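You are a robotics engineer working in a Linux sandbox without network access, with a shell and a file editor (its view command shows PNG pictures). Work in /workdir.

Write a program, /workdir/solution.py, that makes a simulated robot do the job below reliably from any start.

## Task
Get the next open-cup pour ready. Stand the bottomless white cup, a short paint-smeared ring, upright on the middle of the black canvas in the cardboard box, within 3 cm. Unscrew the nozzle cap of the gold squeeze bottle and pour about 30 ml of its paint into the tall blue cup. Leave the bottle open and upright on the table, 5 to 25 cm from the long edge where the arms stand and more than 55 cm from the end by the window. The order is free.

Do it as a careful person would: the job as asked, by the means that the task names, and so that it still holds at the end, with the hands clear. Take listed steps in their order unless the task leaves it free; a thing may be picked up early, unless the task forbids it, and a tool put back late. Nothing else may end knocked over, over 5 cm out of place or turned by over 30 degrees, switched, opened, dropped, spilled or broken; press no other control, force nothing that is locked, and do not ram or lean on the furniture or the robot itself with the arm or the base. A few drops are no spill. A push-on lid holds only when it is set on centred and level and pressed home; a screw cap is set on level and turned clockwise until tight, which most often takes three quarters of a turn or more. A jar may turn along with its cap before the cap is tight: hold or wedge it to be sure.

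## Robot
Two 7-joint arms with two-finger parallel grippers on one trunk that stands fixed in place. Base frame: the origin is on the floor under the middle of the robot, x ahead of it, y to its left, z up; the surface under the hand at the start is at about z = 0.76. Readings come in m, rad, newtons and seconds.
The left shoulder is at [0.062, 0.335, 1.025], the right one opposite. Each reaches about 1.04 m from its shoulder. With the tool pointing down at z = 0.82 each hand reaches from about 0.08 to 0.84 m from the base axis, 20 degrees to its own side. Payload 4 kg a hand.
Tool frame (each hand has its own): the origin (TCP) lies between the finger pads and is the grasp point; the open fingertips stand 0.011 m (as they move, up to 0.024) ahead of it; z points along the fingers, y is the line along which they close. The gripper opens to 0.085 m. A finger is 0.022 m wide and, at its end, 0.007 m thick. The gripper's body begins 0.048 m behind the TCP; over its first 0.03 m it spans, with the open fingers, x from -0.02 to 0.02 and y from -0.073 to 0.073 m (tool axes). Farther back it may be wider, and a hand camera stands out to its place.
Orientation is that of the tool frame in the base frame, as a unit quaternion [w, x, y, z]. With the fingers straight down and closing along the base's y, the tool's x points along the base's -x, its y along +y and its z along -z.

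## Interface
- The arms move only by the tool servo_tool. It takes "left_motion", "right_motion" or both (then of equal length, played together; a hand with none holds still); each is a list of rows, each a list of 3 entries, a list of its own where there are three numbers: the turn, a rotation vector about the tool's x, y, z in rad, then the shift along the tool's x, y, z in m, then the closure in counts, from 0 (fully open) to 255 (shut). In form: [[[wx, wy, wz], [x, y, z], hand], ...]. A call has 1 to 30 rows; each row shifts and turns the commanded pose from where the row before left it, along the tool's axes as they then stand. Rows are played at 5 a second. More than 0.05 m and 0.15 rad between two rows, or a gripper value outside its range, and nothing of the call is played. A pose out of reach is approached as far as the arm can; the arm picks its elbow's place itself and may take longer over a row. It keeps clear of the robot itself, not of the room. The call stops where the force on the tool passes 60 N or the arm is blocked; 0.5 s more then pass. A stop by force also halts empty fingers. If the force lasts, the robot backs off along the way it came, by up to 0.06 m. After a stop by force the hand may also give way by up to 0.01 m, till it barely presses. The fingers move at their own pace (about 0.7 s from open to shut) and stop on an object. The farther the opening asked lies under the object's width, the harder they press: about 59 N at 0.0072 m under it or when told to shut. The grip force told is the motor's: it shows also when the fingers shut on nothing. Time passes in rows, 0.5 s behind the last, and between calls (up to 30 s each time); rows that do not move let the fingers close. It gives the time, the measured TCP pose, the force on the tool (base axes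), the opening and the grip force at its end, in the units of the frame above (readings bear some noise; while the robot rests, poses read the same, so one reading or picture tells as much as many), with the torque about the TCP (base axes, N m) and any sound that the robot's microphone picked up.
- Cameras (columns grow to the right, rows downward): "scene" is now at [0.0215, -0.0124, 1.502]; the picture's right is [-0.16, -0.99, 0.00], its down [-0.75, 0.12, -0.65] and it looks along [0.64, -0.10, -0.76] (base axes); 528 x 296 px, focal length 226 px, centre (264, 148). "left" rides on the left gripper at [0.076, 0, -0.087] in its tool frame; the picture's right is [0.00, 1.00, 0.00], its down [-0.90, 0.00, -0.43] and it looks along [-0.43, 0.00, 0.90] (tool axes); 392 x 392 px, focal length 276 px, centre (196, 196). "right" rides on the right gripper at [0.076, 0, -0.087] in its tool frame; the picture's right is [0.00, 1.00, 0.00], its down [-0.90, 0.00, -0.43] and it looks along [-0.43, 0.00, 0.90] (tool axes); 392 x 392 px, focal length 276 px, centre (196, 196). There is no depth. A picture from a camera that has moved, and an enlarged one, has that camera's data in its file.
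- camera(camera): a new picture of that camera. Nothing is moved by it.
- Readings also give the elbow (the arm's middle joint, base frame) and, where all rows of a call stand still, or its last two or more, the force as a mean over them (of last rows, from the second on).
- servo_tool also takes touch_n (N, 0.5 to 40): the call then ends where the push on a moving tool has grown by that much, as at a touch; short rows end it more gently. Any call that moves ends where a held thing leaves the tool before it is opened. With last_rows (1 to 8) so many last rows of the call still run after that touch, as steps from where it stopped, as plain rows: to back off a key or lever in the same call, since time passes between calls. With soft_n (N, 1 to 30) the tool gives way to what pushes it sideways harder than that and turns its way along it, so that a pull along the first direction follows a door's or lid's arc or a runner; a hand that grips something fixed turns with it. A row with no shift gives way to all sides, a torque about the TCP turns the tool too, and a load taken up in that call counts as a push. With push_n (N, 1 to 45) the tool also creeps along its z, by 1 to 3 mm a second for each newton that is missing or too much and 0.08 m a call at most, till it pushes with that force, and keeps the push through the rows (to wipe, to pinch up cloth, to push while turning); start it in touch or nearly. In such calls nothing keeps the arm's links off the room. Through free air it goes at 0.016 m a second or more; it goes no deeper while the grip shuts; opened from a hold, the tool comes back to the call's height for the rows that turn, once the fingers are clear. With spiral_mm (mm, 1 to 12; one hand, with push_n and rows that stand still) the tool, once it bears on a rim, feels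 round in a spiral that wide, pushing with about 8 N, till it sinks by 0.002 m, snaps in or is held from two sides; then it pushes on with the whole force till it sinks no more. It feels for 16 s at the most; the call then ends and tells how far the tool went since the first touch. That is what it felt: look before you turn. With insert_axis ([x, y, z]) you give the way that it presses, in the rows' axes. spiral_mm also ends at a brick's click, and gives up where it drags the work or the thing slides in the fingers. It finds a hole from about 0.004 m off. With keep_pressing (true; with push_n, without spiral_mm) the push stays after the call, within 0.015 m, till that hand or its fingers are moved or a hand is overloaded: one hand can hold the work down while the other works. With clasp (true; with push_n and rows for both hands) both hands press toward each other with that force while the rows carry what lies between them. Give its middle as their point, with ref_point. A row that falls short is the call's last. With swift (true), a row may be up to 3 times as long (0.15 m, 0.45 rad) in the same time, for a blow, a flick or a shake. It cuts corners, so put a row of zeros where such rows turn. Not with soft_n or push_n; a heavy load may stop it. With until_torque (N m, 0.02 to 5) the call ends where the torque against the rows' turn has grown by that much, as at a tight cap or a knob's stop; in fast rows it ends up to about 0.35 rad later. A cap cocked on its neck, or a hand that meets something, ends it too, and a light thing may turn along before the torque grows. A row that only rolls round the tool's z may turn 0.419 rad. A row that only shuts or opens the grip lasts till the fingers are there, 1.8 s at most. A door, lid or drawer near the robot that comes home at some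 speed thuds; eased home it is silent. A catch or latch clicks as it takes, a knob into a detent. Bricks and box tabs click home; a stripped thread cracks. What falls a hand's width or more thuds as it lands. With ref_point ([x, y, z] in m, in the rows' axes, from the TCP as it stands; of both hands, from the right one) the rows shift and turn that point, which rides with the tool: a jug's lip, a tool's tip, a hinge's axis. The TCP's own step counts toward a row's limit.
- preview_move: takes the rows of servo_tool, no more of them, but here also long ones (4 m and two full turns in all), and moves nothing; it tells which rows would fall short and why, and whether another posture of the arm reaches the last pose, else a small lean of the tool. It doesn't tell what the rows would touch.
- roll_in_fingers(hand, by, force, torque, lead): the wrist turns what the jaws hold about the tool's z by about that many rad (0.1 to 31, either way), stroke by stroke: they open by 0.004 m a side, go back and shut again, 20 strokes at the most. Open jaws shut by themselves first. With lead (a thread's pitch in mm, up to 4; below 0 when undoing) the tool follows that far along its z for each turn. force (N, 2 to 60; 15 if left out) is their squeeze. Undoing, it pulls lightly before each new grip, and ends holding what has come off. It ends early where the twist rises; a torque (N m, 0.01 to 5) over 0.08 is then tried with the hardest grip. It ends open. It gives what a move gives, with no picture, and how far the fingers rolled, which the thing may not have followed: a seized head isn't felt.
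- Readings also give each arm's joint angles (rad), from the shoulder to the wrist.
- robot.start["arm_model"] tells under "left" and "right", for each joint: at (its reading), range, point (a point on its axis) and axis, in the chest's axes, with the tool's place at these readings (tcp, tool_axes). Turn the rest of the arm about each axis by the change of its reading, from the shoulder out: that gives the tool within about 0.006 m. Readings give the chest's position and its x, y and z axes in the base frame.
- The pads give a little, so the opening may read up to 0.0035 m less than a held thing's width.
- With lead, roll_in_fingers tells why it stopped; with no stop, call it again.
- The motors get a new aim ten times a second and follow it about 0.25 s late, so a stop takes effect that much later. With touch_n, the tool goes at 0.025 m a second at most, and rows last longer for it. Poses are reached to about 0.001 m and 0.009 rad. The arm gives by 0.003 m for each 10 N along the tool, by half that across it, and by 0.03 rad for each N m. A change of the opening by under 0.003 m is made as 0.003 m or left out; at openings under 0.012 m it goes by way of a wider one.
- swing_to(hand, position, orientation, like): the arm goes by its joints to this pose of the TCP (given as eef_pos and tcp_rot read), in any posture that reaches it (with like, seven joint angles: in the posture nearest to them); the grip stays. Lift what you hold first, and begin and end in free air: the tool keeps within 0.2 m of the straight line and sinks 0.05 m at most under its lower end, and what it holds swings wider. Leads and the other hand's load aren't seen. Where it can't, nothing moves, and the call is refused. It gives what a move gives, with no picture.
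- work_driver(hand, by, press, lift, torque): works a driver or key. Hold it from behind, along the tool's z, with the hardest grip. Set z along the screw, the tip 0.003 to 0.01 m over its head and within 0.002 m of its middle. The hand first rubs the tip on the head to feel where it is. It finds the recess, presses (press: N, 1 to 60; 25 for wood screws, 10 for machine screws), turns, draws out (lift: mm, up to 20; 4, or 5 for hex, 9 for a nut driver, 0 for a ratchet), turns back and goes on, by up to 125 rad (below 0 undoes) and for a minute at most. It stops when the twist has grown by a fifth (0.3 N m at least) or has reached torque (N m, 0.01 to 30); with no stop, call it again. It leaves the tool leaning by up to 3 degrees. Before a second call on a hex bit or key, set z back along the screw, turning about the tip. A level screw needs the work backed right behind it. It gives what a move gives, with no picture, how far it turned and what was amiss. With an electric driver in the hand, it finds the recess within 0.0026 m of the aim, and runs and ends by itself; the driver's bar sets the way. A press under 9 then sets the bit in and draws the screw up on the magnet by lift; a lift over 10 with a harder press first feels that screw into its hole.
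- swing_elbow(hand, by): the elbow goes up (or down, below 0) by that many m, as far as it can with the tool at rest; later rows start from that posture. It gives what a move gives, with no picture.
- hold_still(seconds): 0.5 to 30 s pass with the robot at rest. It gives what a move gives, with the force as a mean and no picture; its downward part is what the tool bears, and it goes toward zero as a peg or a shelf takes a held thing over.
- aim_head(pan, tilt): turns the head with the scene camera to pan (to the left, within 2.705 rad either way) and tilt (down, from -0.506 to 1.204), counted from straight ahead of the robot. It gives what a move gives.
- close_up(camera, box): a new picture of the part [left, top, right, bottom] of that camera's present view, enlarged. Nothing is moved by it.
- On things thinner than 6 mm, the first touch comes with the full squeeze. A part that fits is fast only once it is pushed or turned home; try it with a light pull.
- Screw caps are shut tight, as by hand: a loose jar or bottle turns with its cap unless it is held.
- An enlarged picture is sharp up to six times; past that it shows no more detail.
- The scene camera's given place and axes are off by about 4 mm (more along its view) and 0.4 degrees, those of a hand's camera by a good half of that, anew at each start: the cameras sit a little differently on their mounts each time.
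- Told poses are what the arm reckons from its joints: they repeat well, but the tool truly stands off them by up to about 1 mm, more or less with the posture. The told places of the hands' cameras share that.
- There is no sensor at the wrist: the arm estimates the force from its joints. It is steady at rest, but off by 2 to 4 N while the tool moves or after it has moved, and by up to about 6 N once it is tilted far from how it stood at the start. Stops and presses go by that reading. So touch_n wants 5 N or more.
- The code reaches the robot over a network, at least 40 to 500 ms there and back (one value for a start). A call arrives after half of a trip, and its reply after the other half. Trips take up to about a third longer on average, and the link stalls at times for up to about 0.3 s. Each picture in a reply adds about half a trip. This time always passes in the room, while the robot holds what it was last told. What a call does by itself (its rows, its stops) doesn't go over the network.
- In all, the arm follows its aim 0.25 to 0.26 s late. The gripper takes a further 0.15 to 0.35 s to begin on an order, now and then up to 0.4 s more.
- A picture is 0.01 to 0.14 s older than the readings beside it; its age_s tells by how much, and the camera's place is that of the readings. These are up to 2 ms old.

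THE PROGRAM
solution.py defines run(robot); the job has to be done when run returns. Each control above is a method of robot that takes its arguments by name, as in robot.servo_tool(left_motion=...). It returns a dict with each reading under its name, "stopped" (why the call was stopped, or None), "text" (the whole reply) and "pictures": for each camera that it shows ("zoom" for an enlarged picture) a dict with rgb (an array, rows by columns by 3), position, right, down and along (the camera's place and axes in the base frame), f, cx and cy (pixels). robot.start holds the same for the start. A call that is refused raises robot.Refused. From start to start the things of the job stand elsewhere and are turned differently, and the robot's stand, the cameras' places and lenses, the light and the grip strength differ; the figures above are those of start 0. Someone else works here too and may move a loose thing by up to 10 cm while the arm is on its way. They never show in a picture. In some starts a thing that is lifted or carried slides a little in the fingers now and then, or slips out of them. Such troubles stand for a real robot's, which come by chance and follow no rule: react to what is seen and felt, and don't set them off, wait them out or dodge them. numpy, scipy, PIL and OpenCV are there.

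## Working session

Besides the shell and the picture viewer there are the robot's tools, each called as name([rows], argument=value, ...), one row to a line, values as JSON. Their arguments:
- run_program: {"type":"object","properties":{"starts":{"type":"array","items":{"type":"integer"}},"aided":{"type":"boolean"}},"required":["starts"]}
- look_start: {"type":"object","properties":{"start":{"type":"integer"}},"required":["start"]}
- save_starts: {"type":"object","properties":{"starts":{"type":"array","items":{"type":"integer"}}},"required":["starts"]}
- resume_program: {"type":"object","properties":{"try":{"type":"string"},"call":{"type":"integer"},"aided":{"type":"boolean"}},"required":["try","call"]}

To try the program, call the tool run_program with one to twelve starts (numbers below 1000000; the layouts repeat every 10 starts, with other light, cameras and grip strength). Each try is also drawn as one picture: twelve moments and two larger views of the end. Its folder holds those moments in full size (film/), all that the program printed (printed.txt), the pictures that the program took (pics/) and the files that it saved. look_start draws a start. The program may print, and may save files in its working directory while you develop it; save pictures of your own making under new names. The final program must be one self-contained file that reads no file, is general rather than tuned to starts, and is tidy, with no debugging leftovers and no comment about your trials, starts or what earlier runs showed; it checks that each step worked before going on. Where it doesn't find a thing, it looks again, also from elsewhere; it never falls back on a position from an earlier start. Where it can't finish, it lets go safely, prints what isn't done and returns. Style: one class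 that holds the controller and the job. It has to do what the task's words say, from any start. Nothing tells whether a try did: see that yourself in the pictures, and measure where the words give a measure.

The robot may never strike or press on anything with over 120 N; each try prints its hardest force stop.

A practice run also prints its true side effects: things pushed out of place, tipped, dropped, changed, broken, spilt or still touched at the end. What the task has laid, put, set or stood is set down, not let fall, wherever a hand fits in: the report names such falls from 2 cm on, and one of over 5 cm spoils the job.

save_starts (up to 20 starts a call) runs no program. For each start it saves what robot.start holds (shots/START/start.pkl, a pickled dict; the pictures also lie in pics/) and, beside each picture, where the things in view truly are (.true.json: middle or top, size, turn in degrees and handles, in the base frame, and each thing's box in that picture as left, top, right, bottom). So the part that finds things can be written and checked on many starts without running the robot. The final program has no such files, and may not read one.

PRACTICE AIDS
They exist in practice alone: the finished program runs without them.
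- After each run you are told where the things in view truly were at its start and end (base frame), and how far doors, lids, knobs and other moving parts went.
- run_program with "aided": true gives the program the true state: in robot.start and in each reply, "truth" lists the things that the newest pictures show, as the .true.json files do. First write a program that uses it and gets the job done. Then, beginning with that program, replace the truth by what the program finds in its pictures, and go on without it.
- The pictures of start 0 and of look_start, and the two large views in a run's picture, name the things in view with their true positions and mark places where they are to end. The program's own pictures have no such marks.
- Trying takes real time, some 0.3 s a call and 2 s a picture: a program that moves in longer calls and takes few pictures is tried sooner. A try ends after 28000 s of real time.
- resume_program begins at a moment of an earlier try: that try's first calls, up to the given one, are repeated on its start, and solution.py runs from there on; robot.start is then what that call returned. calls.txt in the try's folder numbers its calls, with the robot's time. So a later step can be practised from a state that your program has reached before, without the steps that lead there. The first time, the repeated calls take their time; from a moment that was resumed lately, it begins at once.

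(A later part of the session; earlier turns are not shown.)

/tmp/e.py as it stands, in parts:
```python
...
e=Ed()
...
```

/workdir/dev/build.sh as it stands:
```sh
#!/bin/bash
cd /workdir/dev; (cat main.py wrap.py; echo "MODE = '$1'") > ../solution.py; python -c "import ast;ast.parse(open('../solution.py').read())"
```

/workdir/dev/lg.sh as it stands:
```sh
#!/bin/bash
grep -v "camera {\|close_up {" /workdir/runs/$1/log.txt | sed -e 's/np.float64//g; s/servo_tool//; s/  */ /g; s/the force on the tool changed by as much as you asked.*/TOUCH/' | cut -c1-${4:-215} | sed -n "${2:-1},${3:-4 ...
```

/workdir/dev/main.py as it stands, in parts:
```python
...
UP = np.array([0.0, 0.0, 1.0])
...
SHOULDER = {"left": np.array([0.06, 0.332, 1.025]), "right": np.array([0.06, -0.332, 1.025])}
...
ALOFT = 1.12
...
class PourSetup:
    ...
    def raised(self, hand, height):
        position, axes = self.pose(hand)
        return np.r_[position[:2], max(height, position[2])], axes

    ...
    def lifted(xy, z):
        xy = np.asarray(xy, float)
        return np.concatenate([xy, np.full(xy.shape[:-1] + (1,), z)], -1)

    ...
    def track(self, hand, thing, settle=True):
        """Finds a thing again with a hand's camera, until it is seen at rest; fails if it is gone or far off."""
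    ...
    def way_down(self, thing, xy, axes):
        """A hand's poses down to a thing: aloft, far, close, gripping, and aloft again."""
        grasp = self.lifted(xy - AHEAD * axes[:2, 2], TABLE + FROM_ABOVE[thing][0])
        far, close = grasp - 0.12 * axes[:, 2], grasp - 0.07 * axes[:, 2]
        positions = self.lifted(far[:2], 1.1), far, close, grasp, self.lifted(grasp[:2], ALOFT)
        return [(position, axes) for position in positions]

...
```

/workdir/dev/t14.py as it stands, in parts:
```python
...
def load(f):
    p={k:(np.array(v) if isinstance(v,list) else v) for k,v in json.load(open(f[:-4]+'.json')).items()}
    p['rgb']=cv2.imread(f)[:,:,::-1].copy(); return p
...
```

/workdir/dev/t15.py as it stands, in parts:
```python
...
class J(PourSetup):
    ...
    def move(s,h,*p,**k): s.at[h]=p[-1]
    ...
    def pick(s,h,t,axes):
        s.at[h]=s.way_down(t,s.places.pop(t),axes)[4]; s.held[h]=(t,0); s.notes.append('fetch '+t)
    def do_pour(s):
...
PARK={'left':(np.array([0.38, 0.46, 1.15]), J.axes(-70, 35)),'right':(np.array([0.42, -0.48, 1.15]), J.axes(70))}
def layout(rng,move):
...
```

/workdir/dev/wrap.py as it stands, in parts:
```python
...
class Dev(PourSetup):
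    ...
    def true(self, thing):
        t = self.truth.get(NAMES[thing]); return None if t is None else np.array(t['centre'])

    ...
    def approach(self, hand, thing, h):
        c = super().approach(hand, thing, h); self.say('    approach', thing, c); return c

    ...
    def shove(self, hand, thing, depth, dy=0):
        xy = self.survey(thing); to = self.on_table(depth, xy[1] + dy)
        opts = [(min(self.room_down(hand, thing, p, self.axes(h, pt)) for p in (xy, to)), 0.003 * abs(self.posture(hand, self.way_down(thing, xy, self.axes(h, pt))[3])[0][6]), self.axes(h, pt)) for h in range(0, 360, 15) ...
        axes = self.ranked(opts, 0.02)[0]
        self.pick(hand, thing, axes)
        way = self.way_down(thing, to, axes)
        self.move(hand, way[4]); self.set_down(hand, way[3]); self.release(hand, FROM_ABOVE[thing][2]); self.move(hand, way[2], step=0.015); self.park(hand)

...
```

```bash
cd /workdir/dev; ./build.sh wall
```

```text
(no output)
```

run_program(starts=[200,202,205,208], aided=true)

```text
start 200: the program ran to its end; ended at 244 s after 167 calls; force stops 0; side effects: none; picture: runs/022_start200/film.png
truly, at the start (base frame, m): bottomless plastic cup middle [0.386, 0.329, 0.779], turned -85.0 degrees; wet black canvas middle [0.918, 0.047, 0.827], turned -48.0 degrees; gold paint bottle middle [0.437, -0.163, 0.839], turned 25.0 degrees; blue rinsing cup middle [0.44, 0.029, 0.815], turned -139.0 degrees; table front edge top [0.405, -0.15, 0.76], turned -90.0 degrees; gold paint bottle nozzle cap middle [0.437, -0.163, 0.928], turned 25.0 degrees
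truly, at the end (base frame, m): bottomless plastic cup middle [0.525, 0.336, 0.779], turned -87.0 degrees; wet black canvas middle [0.918, 0.047, 0.827], turned -48.0 degrees; gold paint bottle middle [0.54, -0.154, 0.839], turned 25.0 degrees; blue rinsing cup middle [0.44, 0.029, 0.815], turned -139.0 degrees; table front edge top [0.405, -0.15, 0.76], turned -90.0 degrees; black paint bottle nozzle cap middle [0.7, -0.502, 0.978], turned -105.0 degrees; black paint bottle middle [0.7, -0.502, 0.864], turned -105.0 degrees; gold paint bottle nozzle cap middle [0.54, -0.154, 0.928], turned 25.0 degrees; white mixing cup middle [0.65, -0.61, 0.808], turned -90.0 degrees
truly, parts that move: paint spinner turns from 0 (shut) to 360 (open) degrees: -0 at the start, -0 to -0 on the way, -0 at the end
shoved
place_ring: there is no room to take the ring
place_ring: there is no room to take the ring
place_ring: there is no room to take the ring
place_ring: there is no room to take the ring
place_ring: there is no room to take the ring
place_ring: there is no room to take the ring
open_bottle: there is no room to take the bottle
open_bottle: there is no room to take the bottle
open_bottle: there is no room to take the bottle
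open_bottle: there is no room to take the bottle
open_bottle: there is no room to take the bottle
open_bottle: there is no room to take the bottle
leave_bottle: there is no room to take the bottle
leave_bottle: there is no room to take the bottle
leave_bottle: there is no room to take the bottle
leave_bottle: there is no room to take the bottle
leave_bottle: there is no room to take the bottle
leave_bottle: there is no room to take the bottle
The blue cup holds about 0 ml.
Not done: standing the ring on the canvas; opening the bottle; pouring; leaving the bottle in its place.

start 202: the program ran to its end; ended at 511 s after 254 calls; force stops 0; side effects: none; picture: runs/022_start202/film.png
truly, at the start (base frame, m): bottomless plastic cup middle [0.467, 0.422, 0.779], turned -177.0 degrees; wet black canvas middle [0.917, -0.003, 0.827], turned -48.0 degrees; gold paint bottle middle [0.458, -0.101, 0.839], turned 74.0 degrees; blue rinsing cup middle [0.322, 0.12, 0.815], turned -85.0 degrees; table front edge top [0.405, -0.2, 0.76], turned -90.0 degrees; gold paint bottle nozzle cap middle [0.458, -0.101, 0.928], turned 74.0 degrees; black paint bottle nozzle cap middle [0.7, -0.457, 0.978], turned -105.0 degrees
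truly, at the end (base frame, m): bottomless plastic cup middle [0.919, 0.002, 0.868], turned 115.0 degrees; wet black canvas middle [0.918, -0.003, 0.827], turned -47.0 degrees; gold paint bottle middle [0.457, 0.087, 0.839], turned 85.0 degrees; blue rinsing cup middle [0.322, 0.12, 0.815], turned -85.0 degrees; table front edge top [0.405, -0.2, 0.76], turned -90.0 degrees; black paint bottle nozzle cap middle [0.7, -0.457, 0.978], turned -105.0 degrees; black paint bottle middle [0.7, -0.457, 0.864], turned -105.0 degrees; gold paint bottle nozzle cap middle [0.426, 0.269, 0.783], turned 45.0 degrees
truly, parts that move: paint spinner turns from 0 (shut) to 360 (open) degrees: -0 at the start, -0.1 to 0.2 on the way, 0.2 at the end
shoved
The blue cup holds about 30 ml.
The job is done.

start 205: the program ran to its end; ended at 34 s after 13 calls; force stops 0; side effects: none; picture: runs/022_start205/film.png
truly, at the start (base frame, m): bottomless plastic cup middle [0.288, 0.269, 0.779], turned -170.0 degrees; wet black canvas middle [0.868, -0.053, 0.827], turned -48.0 degrees; gold paint bottle middle [0.413, -0.493, 0.839], turned 146.0 degrees; blue rinsing cup middle [0.359, -0.11, 0.815], turned -48.0 degrees; table front edge top [0.355, -0.25, 0.76], turned -90.0 degrees; gold paint bottle nozzle cap middle [0.413, -0.493, 0.928], turned 146.0 degrees; cardboard splash box middle [0.847, -0.025, 0.871], turned -90.0 degrees; paint spinner middle [0.85, -0.05, 0.795], turned to -0.0 degrees (shut 0.0, open 360.0); black paint bottle nozzle cap middle [0.692, -0.55, 0.978], turned -105.0 degrees
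truly, at the end (base frame, m): bottomless plastic cup middle [0.288, 0.269, 0.779], turned -170.0 degrees; wet black canvas middle [0.868, -0.053, 0.827], turned -48.0 degrees; gold paint bottle middle [0.413, -0.493, 0.839], turned 146.0 degrees; blue rinsing cup middle [0.359, -0.11, 0.815], turned -48.0 degrees; table front edge top [0.355, -0.25, 0.76], turned -90.0 degrees; gold paint bottle nozzle cap middle [0.413, -0.493, 0.928], turned 146.0 degrees; black paint bottle nozzle cap middle [0.692, -0.55, 0.978], turned -105.0 degrees; black paint bottle middle [0.692, -0.55, 0.864], turned -105.0 degrees
truly, parts that move: paint spinner turns from 0 (shut) to 360 (open) degrees: -0 at the start, -0 to -0 on the way, -0 at the end
Traceback (most recent call last):
  File "solution.py", line 1250, in run
    d.attempt(shove, 2)
    ~~~~~~~~~^^^^^^^^^^
  File "solution.py", line 1107, in attempt
    step()
    ~~~~^^
  File "solution.py", line 1249, in shove
    def shove(): d.shove(hand, thing, rng.uniform(0.243, 0.258))
                 ~~~~~~~^^^^^^^^^^^^^^^^^^^^^^^^^^^^^^^^^^^^^^^^
  File "solution.py", line 1201, in shove
    axes = self.ranked(opts, 0.02)[0]
           ~~~~~~~~~~~~~~~~~~~~~~~^^^
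IndexError: list index out of range

start 208: the program ran to its end; ended at 35 s after 12 calls; force stops 0; side effects: none; picture: runs/022_start208/film.png
truly, at the start (base frame, m): bottomless plastic cup middle [0.406, 0.308, 0.779], turned 42.0 degrees; wet black canvas middle [0.868, -0.003, 0.827], turned -48.0 degrees; gold paint bottle middle [0.356, -0.217, 0.839], turned 89.0 degrees; blue rinsing cup middle [0.315, -0.016, 0.815], turned 110.0 degrees; table front edge top [0.355, -0.2, 0.76], turned -90.0 degrees; gold paint bottle nozzle cap middle [0.356, -0.217, 0.928], turned 89.0 degrees; black paint bottle nozzle cap middle [0.65, -0.531, 0.978], turned -105.0 degrees
truly, at the end (base frame, m): bottomless plastic cup middle [0.406, 0.308, 0.779], turned 42.0 degrees; wet black canvas middle [0.868, -0.003, 0.827], turned -48.0 degrees; gold paint bottle middle [0.356, -0.217, 0.839], turned 89.0 degrees; blue rinsing cup middle [0.315, -0.016, 0.815], turned 110.0 degrees; table front edge top [0.355, -0.2, 0.76], turned -90.0 degrees; black paint bottle nozzle cap middle [0.65, -0.531, 0.978], turned -105.0 degrees; gold paint bottle nozzle cap middle [0.356, -0.217, 0.928], turned 89.0 degrees; black paint bottle middle [0.65, -0.531, 0.864], turned -105.0 degrees; white mixing cup middle [0.6, -0.66, 0.808], turned -90.0 degrees
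Traceback (most recent call last):
  File "solution.py", line 1250, in run
    d.attempt(shove, 2)
    ~~~~~~~~~^^^^^^^^^^
  File "solution.py", line 1107, in attempt
    step()
    ~~~~^^
  File "solution.py", line 1249, in shove
    def shove(): d.shove(hand, thing, rng.uniform(0.243, 0.258))
                 ~~~~~~~^^^^^^^^^^^^^^^^^^^^^^^^^^^^^^^^^^^^^^^^
  File "solution.py", line 1201, in shove
    axes = self.ranked(opts, 0.02)[0]
           ~~~~~~~~~~~~~~~~~~~~~~~^^^
IndexError: list index out of range
```

```bash
cd /workdir/runs; grep -h "    table" 022*/log.txt; echo; grep -h "    table" 0{17,19,20}*/log.txt | awk '{print $3,$NF}' | cut -c1-12 | tr '\n' ';'; echo; grep -h "pick\b\|SHOVED\|    spot\|approach [a-z]* (" 022_start200/log.txt | grep -v servo | head -24 | cut -c1-200; python - <<'P'
import json
for i in (1,5,11,15):
  for x in json.load(open(f'/workdir/shots/{i}/pics/000_scene.true.json')):
    if 'box' in x['name']: print(x)
P
../dev/lg.sh 022_start202 1 400 230 | grep -n "pick\|fetch\|put_aside\|SHOVED\|TROUB" | sed 's/q \[[^]]*\]//' | head -70
```

```text
    table True 0.28 -0.0 [-0.91  0.55] 0.30100000000000016
    table True 0.28 -0.0 [-0.91  0.55] 0.30100000000000016
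    table True 0.277 -0.0 [-0.95  0.49] 0.30100000000000016
    table True 0.277 -0.0 [-0.96  0.49] 0.30100000000000016
    table True 0.232 -0.0 [-0.85  0.43] 0.29800000000000015
    table True 0.226 0.01 [-0.84  0.49] 0.30400000000000016

0.271 0.3040;0.283 0.3010;0.28 0.30100;0.28 0.30100;0.331 0.3010;0.226 0.3010;0.226 0.3010;0.268 0.3070;0.226 0.3010;0.223 0.3010;0.277 0.3010;0.274 0.3010;0.223 0.3070;0.289 0.3010;0.274 0.3070;0.271 0.3040;0.325 0.2950;0.232 0.3010;0.223 0.3040;0.28 0.30100;0.226 0.3040;0.223 0.3040;0.274 0.3010;0.283 0.3040;0.229 0.3070;0.223 0.2980;0.229 0.3040;0.283 0.3010;0.226 0.3010;0.226 0.3040;
    spot cup [0.4436 0.0357] [0.94] err [3.5992 6.7286] true [0.44  0.029 0.815]
    spot cup [0.4422 0.0356] [0.97] err [2.1803 6.5804] true [0.44  0.029 0.815]
    spot bottle [ 0.4438 -0.1591] [0.78, 0.19] err [6.7796 3.9409] true [ 0.437 -0.163  0.839]
    spot bottle [ 0.4399 -0.157 ] [0.8] err [2.9314 5.9882] true [ 0.437 -0.163  0.839]
    spot ring [0.3905 0.337 ] [0.88] err [4.5246 7.9624] true [0.386 0.329 0.779]
    spot ring [0.3888 0.3369] [0.96] err [2.8173 7.877 ] true [0.386 0.329 0.779]
    spot ring [0.3906 0.3369] [0.88] err [4.6318 7.9148] true [0.386 0.329 0.779]
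    spot ring [0.3889 0.3369] [0.96] err [2.851 7.877] true [0.386 0.329 0.779]
    pick left ring z [ 0.2173  0.0582 -0.9744] x [-0.9412 -0.2522 -0.225 ] room 0.01945600232899458
13 54.9 pick>pick>swing swing_to left [0.3615, 0.33, 1.1005] q [ 0.1  -0.18  0.03  1.87  0.08  1.24  2.79] el 1.438 F [-0.8, 3.1, 1.3] op 0.0853 0.0   
    spot ring [0.3898 0.3285] [1.0] err [ 3.8158 -0.5068] true [0.386 0.329 0.779]
    spot ring [0.3892 0.329 ] [1.01] err [ 3.2475 -0.0269] true [0.386 0.329 0.779]
    spot bottle [ 0.4442 -0.1591] [0.78, 0.2] err [7.155  3.8935] true [ 0.437 -0.163  0.839]
    spot bottle [ 0.4401 -0.157 ] [0.8] err [3.0678 6.0032] true [ 0.437 -0.163  0.839]
    pick right bottle z [ 0.3584 -0.     -0.9336] x [-0.9336  0.     -0.3584] room 0.10324259333091375
34 115.8 pick>pick>swing swing_to right [0.3939, -0.1572, 1.1] q [ 0.62 -0.06 -0.03  1.81  0.25  1.11  2.4 ] el 1.445 F [0.8, -1.6, 2.0] op 0.0853 0.2   
    spot bottle [ 0.4356 -0.1654] [0.72] err [-1.4347 -2.413 ] true [ 0.437 -0.163  0.839]
    spot bottle [ 0.4348 -0.1651] [0.75] err [-2.1692 -2.1087] true [ 0.437 -0.163  0.839]
SHOVED
    spot cup [0.4435 0.036 ] [0.96] err [3.469  7.0063] true [0.44  0.029 0.815]
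    spot cup [0.4422 0.0356] [0.97] err [2.1712 6.5699] true [0.44  0.029 0.815]
    spot bottle [ 0.5488 -0.149 ] [0.66] err [8.7719 5.0311] true [ 0.54  -0.154  0.839]
    spot bottle [ 0.5432 -0.1471] [0.68] err [3.2234 6.9468] true [ 0.54  -0.154  0.839]
    spot ring [0.5295 0.3463] [0.74] err [ 4.5263 10.2831] true [0.525 0.336 0.779]
14: pick left ring z [ 0.3584 -0. -0.9336] x [-0.9336 0. -0.3584] room 0.05179155016935211
15:14 42.9 pick>pick>swing swing_to left [0.4217, 0.4299, 1.0998]  el 1.4441 F [1.5, 0.9, 1.0] op 0.0852 0.0 
16:15 43.8 pick>pick>grip left [0.4217, 0.4301, 1.0998]  el 1.4441 F [1.5, 0.9, 1.0] op 0.0852 0.1 
17:16 45.8 pick>pick>move left [0.4221, 0.4294, 0.899]  el 1.4381 F [0.6, 1.7, 1.1] op 0.0852 0.0 
19:18 47.2 pick>pick>move left [0.439, 0.4193, 0.8518]  el 1.4199 F [-0.3, 0.4, 2.2] op 0.0852 0.0 
21:20 48.3 pick>reach_for>move left [0.4395, 0.4215, 0.8518]  el 1.42 F [-0.3, 0.7, 1.6] op 0.0852 0.1 
22:21 51.8 pick>pick>reach_for left [0.4652, 0.4197, 0.7867]  el 1.374 F [1.5, -0.4, 0.4] op 0.0852 0.1 
25:24 56.8 pick>pick>move left [0.4647, 0.4192, 0.8503]  el 1.4151 F [0.5, 1.0, 0.6] op 0.052 25.4 REL -0 -0 8 
26:25 59.2 pick>pick>move left [0.4634, 0.4209, 1.12]  el 1.445 F [0.2, 1.2, 2.1] op 0.052 25.3 REL -0 0 9 
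36: pick right bottle z [ 0.3584 -0. -0.9336] x [-0.9336 0. -0.3584] room 0.08112654786037894
37:35 96.7 pick>pick>swing swing_to right [0.4139, -0.1012, 1.1004]  el 1.4451 F [-0.5, -1.1, 2.3] op 0.0852 0.0 
38:36 98.2 pick>pick>grip right [0.4138, -0.1011, 1.1003]  el 1.4451 F [-0.3, -1.1, 2.3] op 0.0604 0.0 
39:37 99.3 pick>pick>move right [0.4129, -0.101, 1.0401]  el 1.4439 F [-1.3, -2.3, 1.5] op 0.0604 0.0 
41:39 100.7 pick>pick>move right [0.4323, -0.1027, 0.9936]  el 1.4391 F [-1.2, -1.6, 2.1] op 0.0604 0.0 
43:41 101.8 pick>reach_for>move right [0.4308, -0.1016, 0.9943]  el 1.4389 F [-0.6, -1.9, 1.5] op 0.0604 0.2 
44:42 105.3 pick>pick>reach_for right [0.4557, -0.1025, 0.9287]  el 1.426 F [-0.2, -1.3, 1.0] op 0.0604 0.0 
49:45 109.6 pick>pick>move right [0.4564, -0.1032, 0.9926]  el 1.4361 F [-0.2, -1.6, -1.0] op 0.0364 54.7 
52:46 111.0 pick>pick>move right [0.4571, -0.1028, 1.1199]  el 1.4419 F [0.5, -0.5, -0.4] op 0.0364 54.6 
66:SHOVED
77: pick left ring z [ 0.3584 -0. -0.9336] x [-0.9336 0. -0.3584] room 0.011115279101320276
78:64 147.8 pick>pick>swing swing_to left [0.4841, 0.4392, 1.1004]  el 1.445 F [0.2, 0.7, 1.7] op 0.0848 0.1 
79:65 148.6 pick>pick>grip left [0.4843, 0.4392, 1.1002]  el 1.4452 F [0.3, 0.7, 1.8] op 0.0848 0.1 
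80:66 150.5 pick>pick>move left [0.4835, 0.4391, 0.8983]  el 1.4262 F [-0.2, 0.6, 2.5] op 0.0848 0.1 
82:68 151.9 pick>pick>move left [0.5008, 0.4279, 0.8511]  el 1.4061 F [-0.8, 0.6, 0.7] op 0.0848 0.0 
84:70 153.1 pick>reach_for>move left [0.5005, 0.4285, 0.8528]  el 1.4071 F [-0.6, 0.6, 1.4] op 0.0848 0.0 
85:71 156.7 pick>pick>reach_for left [0.5268, 0.4285, 0.7861]  el 1.3641 F [-0.7, 0.0, 1.1] op 0.0848 0.1 
88:74 161.6 pick>pick>move left [0.5262, 0.4289, 0.8498]  el 1.399 F [0.1, 0.9, 1.1] op 0.0524 25.1 REL -0 0 7 
89:75 163.9 pick>pick>move left [0.5243, 0.4294, 1.1201]  el 1.4419 F [-0.3, 1.0, 0.7] op 0.052 25.2 REL 0 -0 8 
91:77 170.7 fetch>put_aside>move left [0.4308, -0.0295, 1.1226]  el 1.2 F [0.9, -0.1, 2.0] op 0.0524 25.4 REL 0 -1 7 
92:78 174.6 put_aside>set_down>move left [0.4265, -0.0307, 0.8205]  el 1.0191 F [-0.9, 1.2, 1.1] op 0.0524 25.4 REL 0 -0 8 
93:79 177.7 fetch>put_aside>set_down left [0.4263, -0.0303, 0.7867]  el 0.9968 F [-0.4, -0.1, 2.6] op 0.052 25.1 REL -0 -1 7 stopped in row 11 (left hand): the force on the tool changed by as muc
94:80 179.0 put_aside>release>grip left [0.4264, -0.0303, 0.7867]  el 0.9968 F [-0.2, 0.0, 2.0] op 0.0852 0.1 
95:81 181.7 fetch>put_aside>move left [0.4271, -0.029, 1.1211]  el 1.2049 F [-0.5, 0.8, 0.7] op 0.0852 0.0 
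102: pick left ring z [ 0.4777 0.5693 -0.6691] x [0.4301 0.5126 0.7431] room 0.033700000402573
103:86 219.2 pick>pick>swing swing_to left [0.3695, -0.1035, 1.0995]  el 1.3021 F [-0.3, 1.4, 1.3] op 0.0852 0.0 
104:87 220.1 pick>pick>grip left [0.3695, -0.1033, 1.0998]  el 1.3021 F [-0.3, 1.5, 1.4] op 0.0852 0.1 
105:88 222.2 pick>pick>move left [0.3691, -0.1024, 0.8666]  el 1.2389 F [-1.6, 1.2, 0.9] op 0.0852 0.1 
107:90 223.8 pick>pick>move left [0.3918, -0.0703, 0.8332]  el 1.238 F [-1.2, 1.2, 0.2] op 0.0852 0.1 
109:92 224.9 pick>reach_for>move left [0.3921, -0.0716, 0.8338]  el 1.2408 F [-0.9, 1.7, 0.7] op 0.0852 0.0 
110:93 228.4 pick>pick>reach_for left [0.4252, -0.0313, 0.786]  el 1.2271 F [0.0, 1.6, 0.7] op 0.0852 0.2 
114:96 232.6 pick>pick>move left [0.4257, -0.0313, 0.8511]  el 1.2652 F [0.4, 0.5, 1.3] op 0.052 19.6 REL -3 -0 8 
115:97 234.9 pick>pick>move left [0.4245, -0.0307, 1.1197]  el 1.3511 F [-1.1, 0.7, 1.7] op 0.052 20.2 REL -3 0 7 
136: pick right bottle z [ 0.3584 -0. -0.9336] x [-0.9336 0. -0.3584] room 0.006676239613181102
137:117 285.4 pick>pick>swing swing_to right [0.4878, -0.0996, 1.0997]  el 1.4379 F [-1.5, -1.6, 1.4] op 0.06 0.1 
138:118 286.3 pick>pick>grip right [0.4878, -0.0996, 1.0997]  el 1.4379 F [-1.4, -1.6, 1.2] op 0.06 0.1 
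139:119 287.4 pick>pick>move right [0.4884, -0.0996, 1.0408]  el 1.4341 F [-0.1, -2.2, 1.2] op 0.06 0.0 
141:121 288.7 pick>pick>move right [0.5051, -0.102, 0.9936]  el 1.4258 F [-0.7, -0.4, 2.4] op 0.06 0.0 
143:123 290.0 pick>reach_for>move right [0.5048, -0.1012, 0.9941]  el 1.4271 F [0.2, -1.7, 0.1] op 0.06 0.0 
144:124 293.4 pick>pick>reach_for right [0.5303, -0.1012, 0.9284]  el 1.407 F [-0.3, -2.1, 1.8] op 0.06 0.1 
149:127 297.7 pick>pick>move right [0.5301, -0.1012, 0.9918]  el 1.42 F [-0.3, -0.1, -0.7] op 0.0364 54.7 
152:128 299.2 pick>pick>move right [0.5293, -0.101, 1.12]  el 1.4299 F [-0.7, -0.9, -0.8] op 0.0364 54.7 
156:130 301.1 fetch>put_aside>move right [0.4269, -0.0902, 1.1201]  el 1.4439 F [0.6, -1.3, 0.6] op 0.0364 54.1 
159:131 303.4 put_aside>set_down>move right [0.4271, -0.0899, 0.9625]  el 1.4351 F [-1.2, -1.6, 0.4] op 0.0364 54.8 
162:132 306.4 fetch>put_aside>set_down right [0.4277, -0.0902, 0.9287]  el 1.4289 F [-0.1, -2.0, 2.7] op 0.0364 54.7 stopped in row 11 (right hand): the force on the tool changed by as much as was
163:133 307.9 put_aside>release>grip right [0.4276, -0.0902, 0.9287]  el 1.4289 F [-0.2, -1.8, 2.0] op 0.06 0.0 
164:134 309.8 fetch>put_aside>move right [0.4266, -0.09, 1.1204]  el 1.4439 F [-1.3, -1.8, 1.1] op 0.06 0.0 
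192:158 387.2 open_bottle>put_aside>move left [0.4246, 0.2696, 0.9747]  el 1.431 F [0.6, -0.3, 0.9] op 0.0364 54.6 
194:159 389.5 put_aside>set_down>move left [0.4258, 0.2706, 0.8182]  el 1.383 F [-0.2, 0.3, 0.6] op 0.0364 53.7 
196:160 392.5 open_bottle>put_aside>set_down left [0.4258, 0.2699, 0.785]  el 1.3659 F [0.8, 0.5, 0.3] op 0.0364 53.6 stopped in row 11 (left hand): the force on the tool changed by as much as w
197:161 393.7 put_aside>release>grip left [0.4258, 0.2697, 0.7851]  el 1.3659 F [0.8, 0.4, -0.2] op 0.0604 0.0 
198:162 395.6 open_bottle>put_aside>move left [0.424, 0.2702, 0.9751]  el 1.431 F [-0.6, 0.5, -1.3] op 0.0604 0.1 Traceback (most recent call last):
  File "<stdin>", line 4, in <module>
TypeError: string indices must be integers, not 'str'
```

```bash
cd /workdir/dev; ./e <<'E'
e.rep('''        """A hand's poses down to a thing: aloft, far, close, gripping, and aloft again."""
''','''        """A hand's poses down to a thing and back: aloft, far, close, gripping, lifted, and aloft again."""
''')
e.rep('''        positions = self.lifted(far[:2], 1.1), far, close, grasp, self.lifted(grasp[:2], ALOFT)
''','''        positions = self.lifted(far[:2], 1.1), far, close, grasp, grasp + 0.04 * UP, self.lifted(far[:2], ALOFT)
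''')
e.rep('''        _, _, close, grasp, aloft = self.way_down(thing, self.track(hand, thing), axes)
''','''        close, grasp, up, aloft = self.way_down(thing, self.track(hand, thing), axes)[2:]
''')
e.rep('''        self.move(hand, self.raised(hand, grasp[0][2] + 0.064), step=0.012)
''','''        self.move(hand, up, step=0.01)
''')
e.rep('''            poses = [(self.lifted(xy, z), axes) for z in''','''            bearings = [math.atan2(y, x) for x, y in (xy, position[:2]) - SHOULDER[hand][:2]]
            turned = Rotation.from_euler("z", bearings[0] - bearings[1]).as_matrix() @ axes  # the wrist stays as it is
            poses = [(self.lifted(xy, z), turned) for z in''')
e.rep('''            for pitch in (95, 103, 111):''','''            for pitch in (95, 103, 111):''')
e.rep('''        for heading in range(0, 360, 15):
            for pitch in (95''','''        for heading in range(0, 360, 10):
            for pitch in (95''')
E
sed -i 's/self.move(hand, way\[4\]); self.set_down(hand, way\[3\])/self.move(hand, way[5], way[4], step=0.025); self.set_down(hand, way[3])/; s/for h in range(0, 360, 15) for pt/for h in range(0, 360, 10) for pt/' wrap.py
sed -i 's/axes)\[4\]; s.held/axes)[5]; s.held/' t15.py
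cat > t17.py <<'P'
from t15 import *
for thing,hand,ys in (('ring','left',(0,.1,.2,.33,.42)),('bottle','right',(-.5,-.4,-.33,-.2,0,.1))):
  for edge in (.23,.33):
    for y in ys:
        out=[]
        for depth in (.22,.23,.24,.25,.26,.27):
            j=layout(np.random.default_rng(1),0); j.edge=edge; j.at=dict(PARK); j.notes=[]; j.places={thing:np.array([edge+depth,y]),'cup':np.array([0.4,0.9])}
            try:
                xy,h=j.approach(hand,thing,j.ring_headings if thing=='ring' else j.bottle_headings); out.append('%s(%.2f %.2f)'%('F' if j.notes else '-',j.depth(xy),xy[1]))
            except RuntimeError as e: out.append('NONE')
        print(thing,edge,y,*out,flush=True)
P
time python t17.py
```

```text
ring 0.23 0 -(0.22 0.00) -(0.23 0.00) -(0.24 0.00) -(0.25 0.00) -(0.26 0.00) -(0.27 0.00)
ring 0.23 0.1 -(0.22 0.10) -(0.23 0.10) -(0.24 0.10) -(0.25 0.10) -(0.26 0.10) -(0.27 0.10)
ring 0.23 0.2 -(0.22 0.20) -(0.23 0.20) -(0.24 0.20) -(0.25 0.20) -(0.26 0.20) F(0.15 0.06)
ring 0.23 0.33 -(0.22 0.33) -(0.23 0.33) -(0.24 0.33) F(0.18 0.12) F(0.18 0.12) NONE
ring 0.23 0.42 -(0.22 0.42) -(0.23 0.42) -(0.24 0.42) -(0.25 0.42) F(0.15 0.03) F(0.15 0.06)
ring 0.33 0 -(0.22 0.00) -(0.23 0.00) -(0.24 0.00) -(0.25 0.00) -(0.26 0.00) -(0.27 0.00)
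ring 0.33 0.1 -(0.22 0.10) -(0.23 0.10) -(0.24 0.10) -(0.25 0.10) -(0.26 0.10) -(0.27 0.10)
ring 0.33 0.2 -(0.22 0.20) -(0.23 0.20) -(0.24 0.20) -(0.25 0.20) -(0.26 0.20) -(0.27 0.20)
ring 0.33 0.33 -(0.22 0.33) -(0.23 0.33) -(0.24 0.33) -(0.25 0.33) -(0.26 0.33) NONE
ring 0.33 0.42 -(0.22 0.42) -(0.23 0.42) -(0.24 0.42) -(0.25 0.42) -(0.26 0.42) F(0.15 0.36)
bottle 0.23 -0.5 -(0.22 -0.50) -(0.23 -0.50) -(0.24 -0.50) -(0.25 -0.50) F(0.18 -0.30) NONE
bottle 0.23 -0.4 -(0.22 -0.40) -(0.23 -0.40) -(0.24 -0.40) -(0.25 -0.40) F(0.18 -0.30) NONE
bottle 0.23 -0.33 -(0.22 -0.33) -(0.23 -0.33) -(0.24 -0.33) F(0.18 -0.24) NONE NONE
bottle 0.23 -0.2 -(0.22 -0.20) -(0.23 -0.20) F(0.15 -0.15) F(0.15 -0.15) F(0.15 -0.15) NONE
bottle 0.23 0 -(0.22 0.00) -(0.23 0.00) F(0.15 0.00) F(0.15 0.00) F(0.15 0.00) NONE
bottle 0.23 0.1 -(0.22 0.10) -(0.23 0.10) F(0.15 0.09) F(0.15 0.09) F(0.15 0.09) NONE
bottle 0.33 -0.5 -(0.22 -0.50) -(0.23 -0.50) -(0.24 -0.50) -(0.25 -0.50) -(0.26 -0.50) NONE
bottle 0.33 -0.4 -(0.22 -0.40) -(0.23 -0.40) -(0.24 -0.40) -(0.25 -0.40) F(0.15 -0.30) NONE
bottle 0.33 -0.33 -(0.22 -0.33) -(0.23 -0.33) -(0.24 -0.33) F(0.15 -0.30) NONE NONE
bottle 0.33 -0.2 -(0.22 -0.20) -(0.23 -0.20) -(0.24 -0.20) F(0.15 -0.21) F(0.15 -0.21) NONE
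bottle 0.33 0 -(0.22 0.00) -(0.23 0.00) -(0.24 0.00) -(0.25 0.00) -(0.26 0.00) NONE
bottle 0.33 0.1 -(0.22 0.10) -(0.23 0.10) -(0.24 0.10) -(0.25 0.10) -(0.26 0.10) NONE
real	0m21.322s
user	0m21.260s
sys	0m0.092s
```

```bash
cd /workdir/dev; sed -i 's/rng.uniform(0.243, 0.258)/rng.uniform(0.247, 0.257)/; s/        axes = self.ranked(opts, 0.02)\[0\]/        axes = max(opts, key=lambda o: min(o[0], 0.02) - o[1])[2]/' wrap.py; ./build.sh wall
```

```text
(no output)
```

run_program(starts=[210,215,218,216,214,217], aided=true)

```text
start 210: the program ran to its end; ended at 445 s after 231 calls; force stops 0; side effects: none; picture: runs/023_start210/film.png
truly, at the start (base frame, m): bottomless plastic cup middle [0.386, 0.329, 0.779], turned -85.0 degrees; wet black canvas middle [0.918, 0.047, 0.827], turned -48.0 degrees; gold paint bottle middle [0.437, -0.163, 0.839], turned 24.0 degrees; blue rinsing cup middle [0.44, 0.029, 0.815], turned -139.0 degrees; table front edge top [0.405, -0.15, 0.76], turned -90.0 degrees; gold paint bottle nozzle cap middle [0.437, -0.163, 0.928], turned 24.0 degrees
truly, at the end (base frame, m): bottomless plastic cup middle [0.917, 0.048, 0.868], turned -129.0 degrees; wet black canvas middle [0.917, 0.046, 0.827], turned -48.0 degrees; gold paint bottle middle [0.426, -0.163, 0.839], turned 45.0 degrees; blue rinsing cup middle [0.44, 0.029, 0.815], turned -139.0 degrees; table front edge top [0.405, -0.15, 0.76], turned -90.0 degrees; black paint bottle nozzle cap middle [0.7, -0.502, 0.978], turned -105.0 degrees; black paint bottle middle [0.7, -0.502, 0.864], turned -105.0 degrees; white mixing cup middle [0.65, -0.61, 0.808], turned -90.0 degrees
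truly, parts that move: paint spinner turns from 0 (shut) to 360 (open) degrees: -0 at the start, -0.8 to -0 on the way, -0.8 at the end
shoved
The blue cup holds about 29 ml.
The job is done.

start 215: the program ran to its end; ended at 254 s after 172 calls; force stops 0; side effects: none; picture: runs/023_start215/film.png
truly, at the start (base frame, m): bottomless plastic cup middle [0.288, 0.269, 0.779], turned -170.0 degrees; wet black canvas middle [0.868, -0.053, 0.827], turned -48.0 degrees; gold paint bottle middle [0.413, -0.493, 0.839], turned 146.0 degrees; blue rinsing cup middle [0.359, -0.11, 0.815], turned -48.0 degrees; table front edge top [0.355, -0.25, 0.76], turned -90.0 degrees; gold paint bottle nozzle cap middle [0.413, -0.493, 0.928], turned 146.0 degrees; black paint bottle nozzle cap middle [0.692, -0.55, 0.978], turned -105.0 degrees; black paint bottle middle [0.692, -0.55, 0.864], turned -105.0 degrees; white mixing cup middle [0.6, -0.71, 0.808], turned -90.0 degrees; cardboard splash box middle [0.847, -0.025, 0.871], turned -90.0 degrees; paint spinner middle [0.85, -0.05, 0.795], turned to -0.0 degrees (shut 0.0, open 360.0)
truly, at the end (base frame, m): bottomless plastic cup middle [0.87, -0.052, 0.868], turned -96.0 degrees; wet black canvas middle [0.868, -0.053, 0.827], turned -48.0 degrees; gold paint bottle middle [0.483, -0.498, 0.839], turned 145.0 degrees; blue rinsing cup middle [0.359, -0.11, 0.815], turned -48.0 degrees; table front edge top [0.355, -0.25, 0.76], turned -90.0 degrees; gold paint bottle nozzle cap middle [0.483, -0.498, 0.928], turned 145.0 degrees; black paint bottle nozzle cap middle [0.692, -0.55, 0.978], turned -105.0 degrees; black paint bottle middle [0.692, -0.55, 0.864], turned -105.0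 degrees
truly, parts that move: paint spinner turns from 0 (shut) to 360 (open) degrees: -0 at the start, -0.1 to 0.1 on the way, -0.1 at the end
shove: the left hand did not get where it should (it fell short)
shove: the left hand did not get where it should (it fell short)
shoved
open_bottle: there is no way to a place for the bottle
open_bottle: there is no way to a place for the bottle
open_bottle: there is no way to a place for the bottle
open_bottle: there is no way to a place for the bottle
open_bottle: there is no way to a place for the bottle
open_bottle: there is no way to a place for the bottle
leave_bottle: there is no way to a place for the bottle
leave_bottle: there is no way to a place for the bottle
leave_bottle: there is no way to a place for the bottle
leave_bottle: there is no way to a place for the bottle
leave_bottle: there is no way to a place for the bottle
leave_bottle: there is no way to a place for the bottle
The blue cup holds about 0 ml.
Not done: opening the bottle; pouring; leaving the bottle in its place.

start 218: the program ran to its end; ended at 576 s after 259 calls; force stops 0; side effects: none; picture: runs/023_start218/film.png
truly, at the start (base frame, m): bottomless plastic cup middle [0.406, 0.308, 0.779], turned 42.0 degrees; wet black canvas middle [0.867, -0.003, 0.827], turned -48.0 degrees; gold paint bottle middle [0.356, -0.217, 0.839], turned 89.0 degrees; blue rinsing cup middle [0.315, -0.016, 0.815], turned 110.0 degrees; table front edge top [0.355, -0.2, 0.76], turned -90.0 degrees; gold paint bottle nozzle cap middle [0.356, -0.217, 0.928], turned 89.0 degrees; black paint bottle nozzle cap middle [0.65, -0.531, 0.978], turned -105.0 degrees
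truly, at the end (base frame, m): bottomless plastic cup middle [0.871, -0.003, 0.868], turned -37.0 degrees; wet black canvas middle [0.868, -0.004, 0.827], turned -48.0 degrees; gold paint bottle middle [0.375, -0.122, 0.839], turned 105.0 degrees; blue rinsing cup middle [0.315, -0.016, 0.815], turned 110.0 degrees; table front edge top [0.355, -0.2, 0.76], turned -90.0 degrees; black paint bottle nozzle cap middle [0.65, -0.531, 0.978], turned -105.0 degrees; black paint bottle middle [0.65, -0.531, 0.864], turned -105.0 degrees; white mixing cup middle [0.6, -0.66, 0.808], turned -90.0 degrees
truly, parts that move: paint spinner turns from 0 (shut) to 360 (open) degrees: -0 at the start, -0.8 to -0 on the way, -0.7 at the end
shoved
The bottle slid in the fingers and is gripped anew.
The blue cup holds about 29 ml.
The job is done.

start 216: the program ran to its end; ended at 399 s after 177 calls; force stops 0; side effects: none; picture: runs/023_start216/film.png
truly, at the start (base frame, m): bottomless plastic cup middle [0.449, 0.114, 0.779], turned -105.0 degrees; wet black canvas middle [0.868, 0.047, 0.827], turned -48.0 degrees; gold paint bottle middle [0.341, -0.166, 0.839], turned 20.0 degrees; blue rinsing cup middle [0.261, 0.194, 0.815], turned 112.0 degrees; table front edge top [0.355, -0.15, 0.76], turned -90.0 degrees; gold paint bottle nozzle cap middle [0.341, -0.166, 0.928], turned 20.0 degrees
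truly, at the end (base frame, m): bottomless plastic cup middle [0.87, 0.05, 0.868], turned -133.0 degrees; wet black canvas middle [0.868, 0.047, 0.827], turned -46.0 degrees; gold paint bottle middle [0.375, -0.161, 0.839], turned 36.0 degrees; blue rinsing cup middle [0.261, 0.194, 0.815], turned 112.0 degrees; table front edge top [0.355, -0.15, 0.76], turned -90.0 degrees; black paint bottle nozzle cap middle [0.65, -0.494, 0.978], turned -105.0 degrees; black paint bottle middle [0.65, -0.494, 0.864], turned -105.0 degrees; white mixing cup middle [0.6, -0.61, 0.808], turned -90.0 degrees
truly, parts that move: paint spinner turns from 0 (shut) to 360 (open) degrees: -0 at the start, -0 to 1.2 on the way, 1.2 at the end
shoved
open_bottle: there is no room to put the cap down
open_bottle: there is no room to put the cap down
open_bottle: there is no room to put the cap down
open_bottle: there is no room to put the cap down
open_bottle: there is no room to put the cap down
open_bottle: there is no room to put the cap down
The blue cup holds about 0 ml.
Not done: opening the bottle; pouring.

start 214: the program ran to its end; ended at 235 s after 160 calls; force stops 0; side effects: none; picture: runs/023_start214/film.png
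truly, at the start (base frame, m): bottomless plastic cup middle [0.554, 0.163, 0.779], turned -152.0 degrees; wet black canvas middle [0.967, -0.003, 0.827], turned -48.0 degrees; gold paint bottle middle [0.404, -0.318, 0.839], turned -131.0 degrees; blue rinsing cup middle [0.38, -0.013, 0.815], turned -179.0 degrees; table front edge top [0.455, -0.2, 0.76], turned -90.0 degrees; gold paint bottle nozzle cap middle [0.404, -0.318, 0.928], turned -131.0 degrees
truly, at the end (base frame, m): bottomless plastic cup middle [0.971, -0.008, 0.868], turned 177.0 degrees; wet black canvas middle [0.968, -0.003, 0.827], turned -47.0 degrees; gold paint bottle middle [0.59, -0.308, 0.839], turned -132.0 degrees; blue rinsing cup middle [0.38, -0.013, 0.815], turned -179.0 degrees; table front edge top [0.455, -0.2, 0.76], turned -90.0 degrees; gold paint bottle nozzle cap middle [0.59, -0.308, 0.928], turned -132.0 degrees; black paint bottle nozzle cap middle [0.75, -0.448, 0.978], turned -105.0 degrees; black paint bottle middle [0.75, -0.448, 0.864], turned -105.0 degrees
truly, parts that move: paint spinner turns from 0 (shut) to 360 (open) degrees: -0 at the start, -0 to 0.4 on the way, 0.4 at the end
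shoved
open_bottle: there is no room to take the bottle
open_bottle: there is no room to take the bottle
open_bottle: there is no room to take the bottle
open_bottle: there is no room to take the bottle
open_bottle: there is no room to take the bottle
open_bottle: there is no room to take the bottle
leave_bottle: there is no room to take the bottle
leave_bottle: there is no room to take the bottle
leave_bottle: there is no room to take the bottle
leave_bottle: there is no room to take the bottle
leave_bottle: there is no room to take the bottle
leave_bottle: there is no room to take the bottle
The blue cup holds about 0 ml.
Not done: opening the bottle; pouring; leaving the bottle in its place.

start 217: the program ran to its end; ended at 516 s after 297 calls; force stops 1, the hardest at 60 N; side effects: open cup tipped; picture: runs/023_start217/film.png
truly, at the start (base frame, m): bottomless plastic cup middle [0.311, 0.228, 0.779], turned 114.0 degrees; wet black canvas middle [0.918, 0.047, 0.827], turned -48.0 degrees; gold paint bottle middle [0.503, 0.001, 0.839], turned 133.0 degrees; blue rinsing cup middle [0.33, 0.336, 0.815], turned 85.0 degrees; table front edge top [0.405, -0.15, 0.76], turned -90.0 degrees; gold paint bottle nozzle cap middle [0.503, 0.001, 0.928], turned 133.0 degrees
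truly, at the end (base frame, m): bottomless plastic cup middle [0.918, 0.052, 0.878], turned 65.0 degrees; wet black canvas middle [0.929, 0.045, 0.827], turned -48.0 degrees; gold paint bottle middle [0.424, 0.049, 0.839], turned 165.0 degrees; blue rinsing cup middle [0.33, 0.336, 0.815], turned 85.0 degrees; table front edge top [0.405, -0.15, 0.76], turned -90.0 degrees; black paint bottle nozzle cap middle [0.7, -0.36, 0.978], turned -105.0 degrees; black paint bottle middle [0.7, -0.36, 0.864], turned -105.0 degrees; white mixing cup middle [0.65, -0.61, 0.808], turned -90.0 degrees
truly, parts that move: paint spinner turns from 0 (shut) to 360 (open) degrees: 0.8 at the start, -0.2 to 0.8 on the way, 0.3 at the end
shove: the left hand did not get where it should (stopped in row 12 (left hand): the force on the tool passed its limit at 60 N (the readings are from after the stop); the commanded pose is now the measured one)
shove: the ring was not found
shoved
place_ring: the ring is not seen upright on the canvas
place_ring: the ring was not found
place_ring: the ring is no longer where it was
place_ring: the ring was not found
place_ring: the ring was not found
place_ring: the ring is no longer where it was
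The bottle slid in the fingers and is gripped anew.
The blue cup holds about 29 ml.
Not done: standing the ring on the canvas.
```

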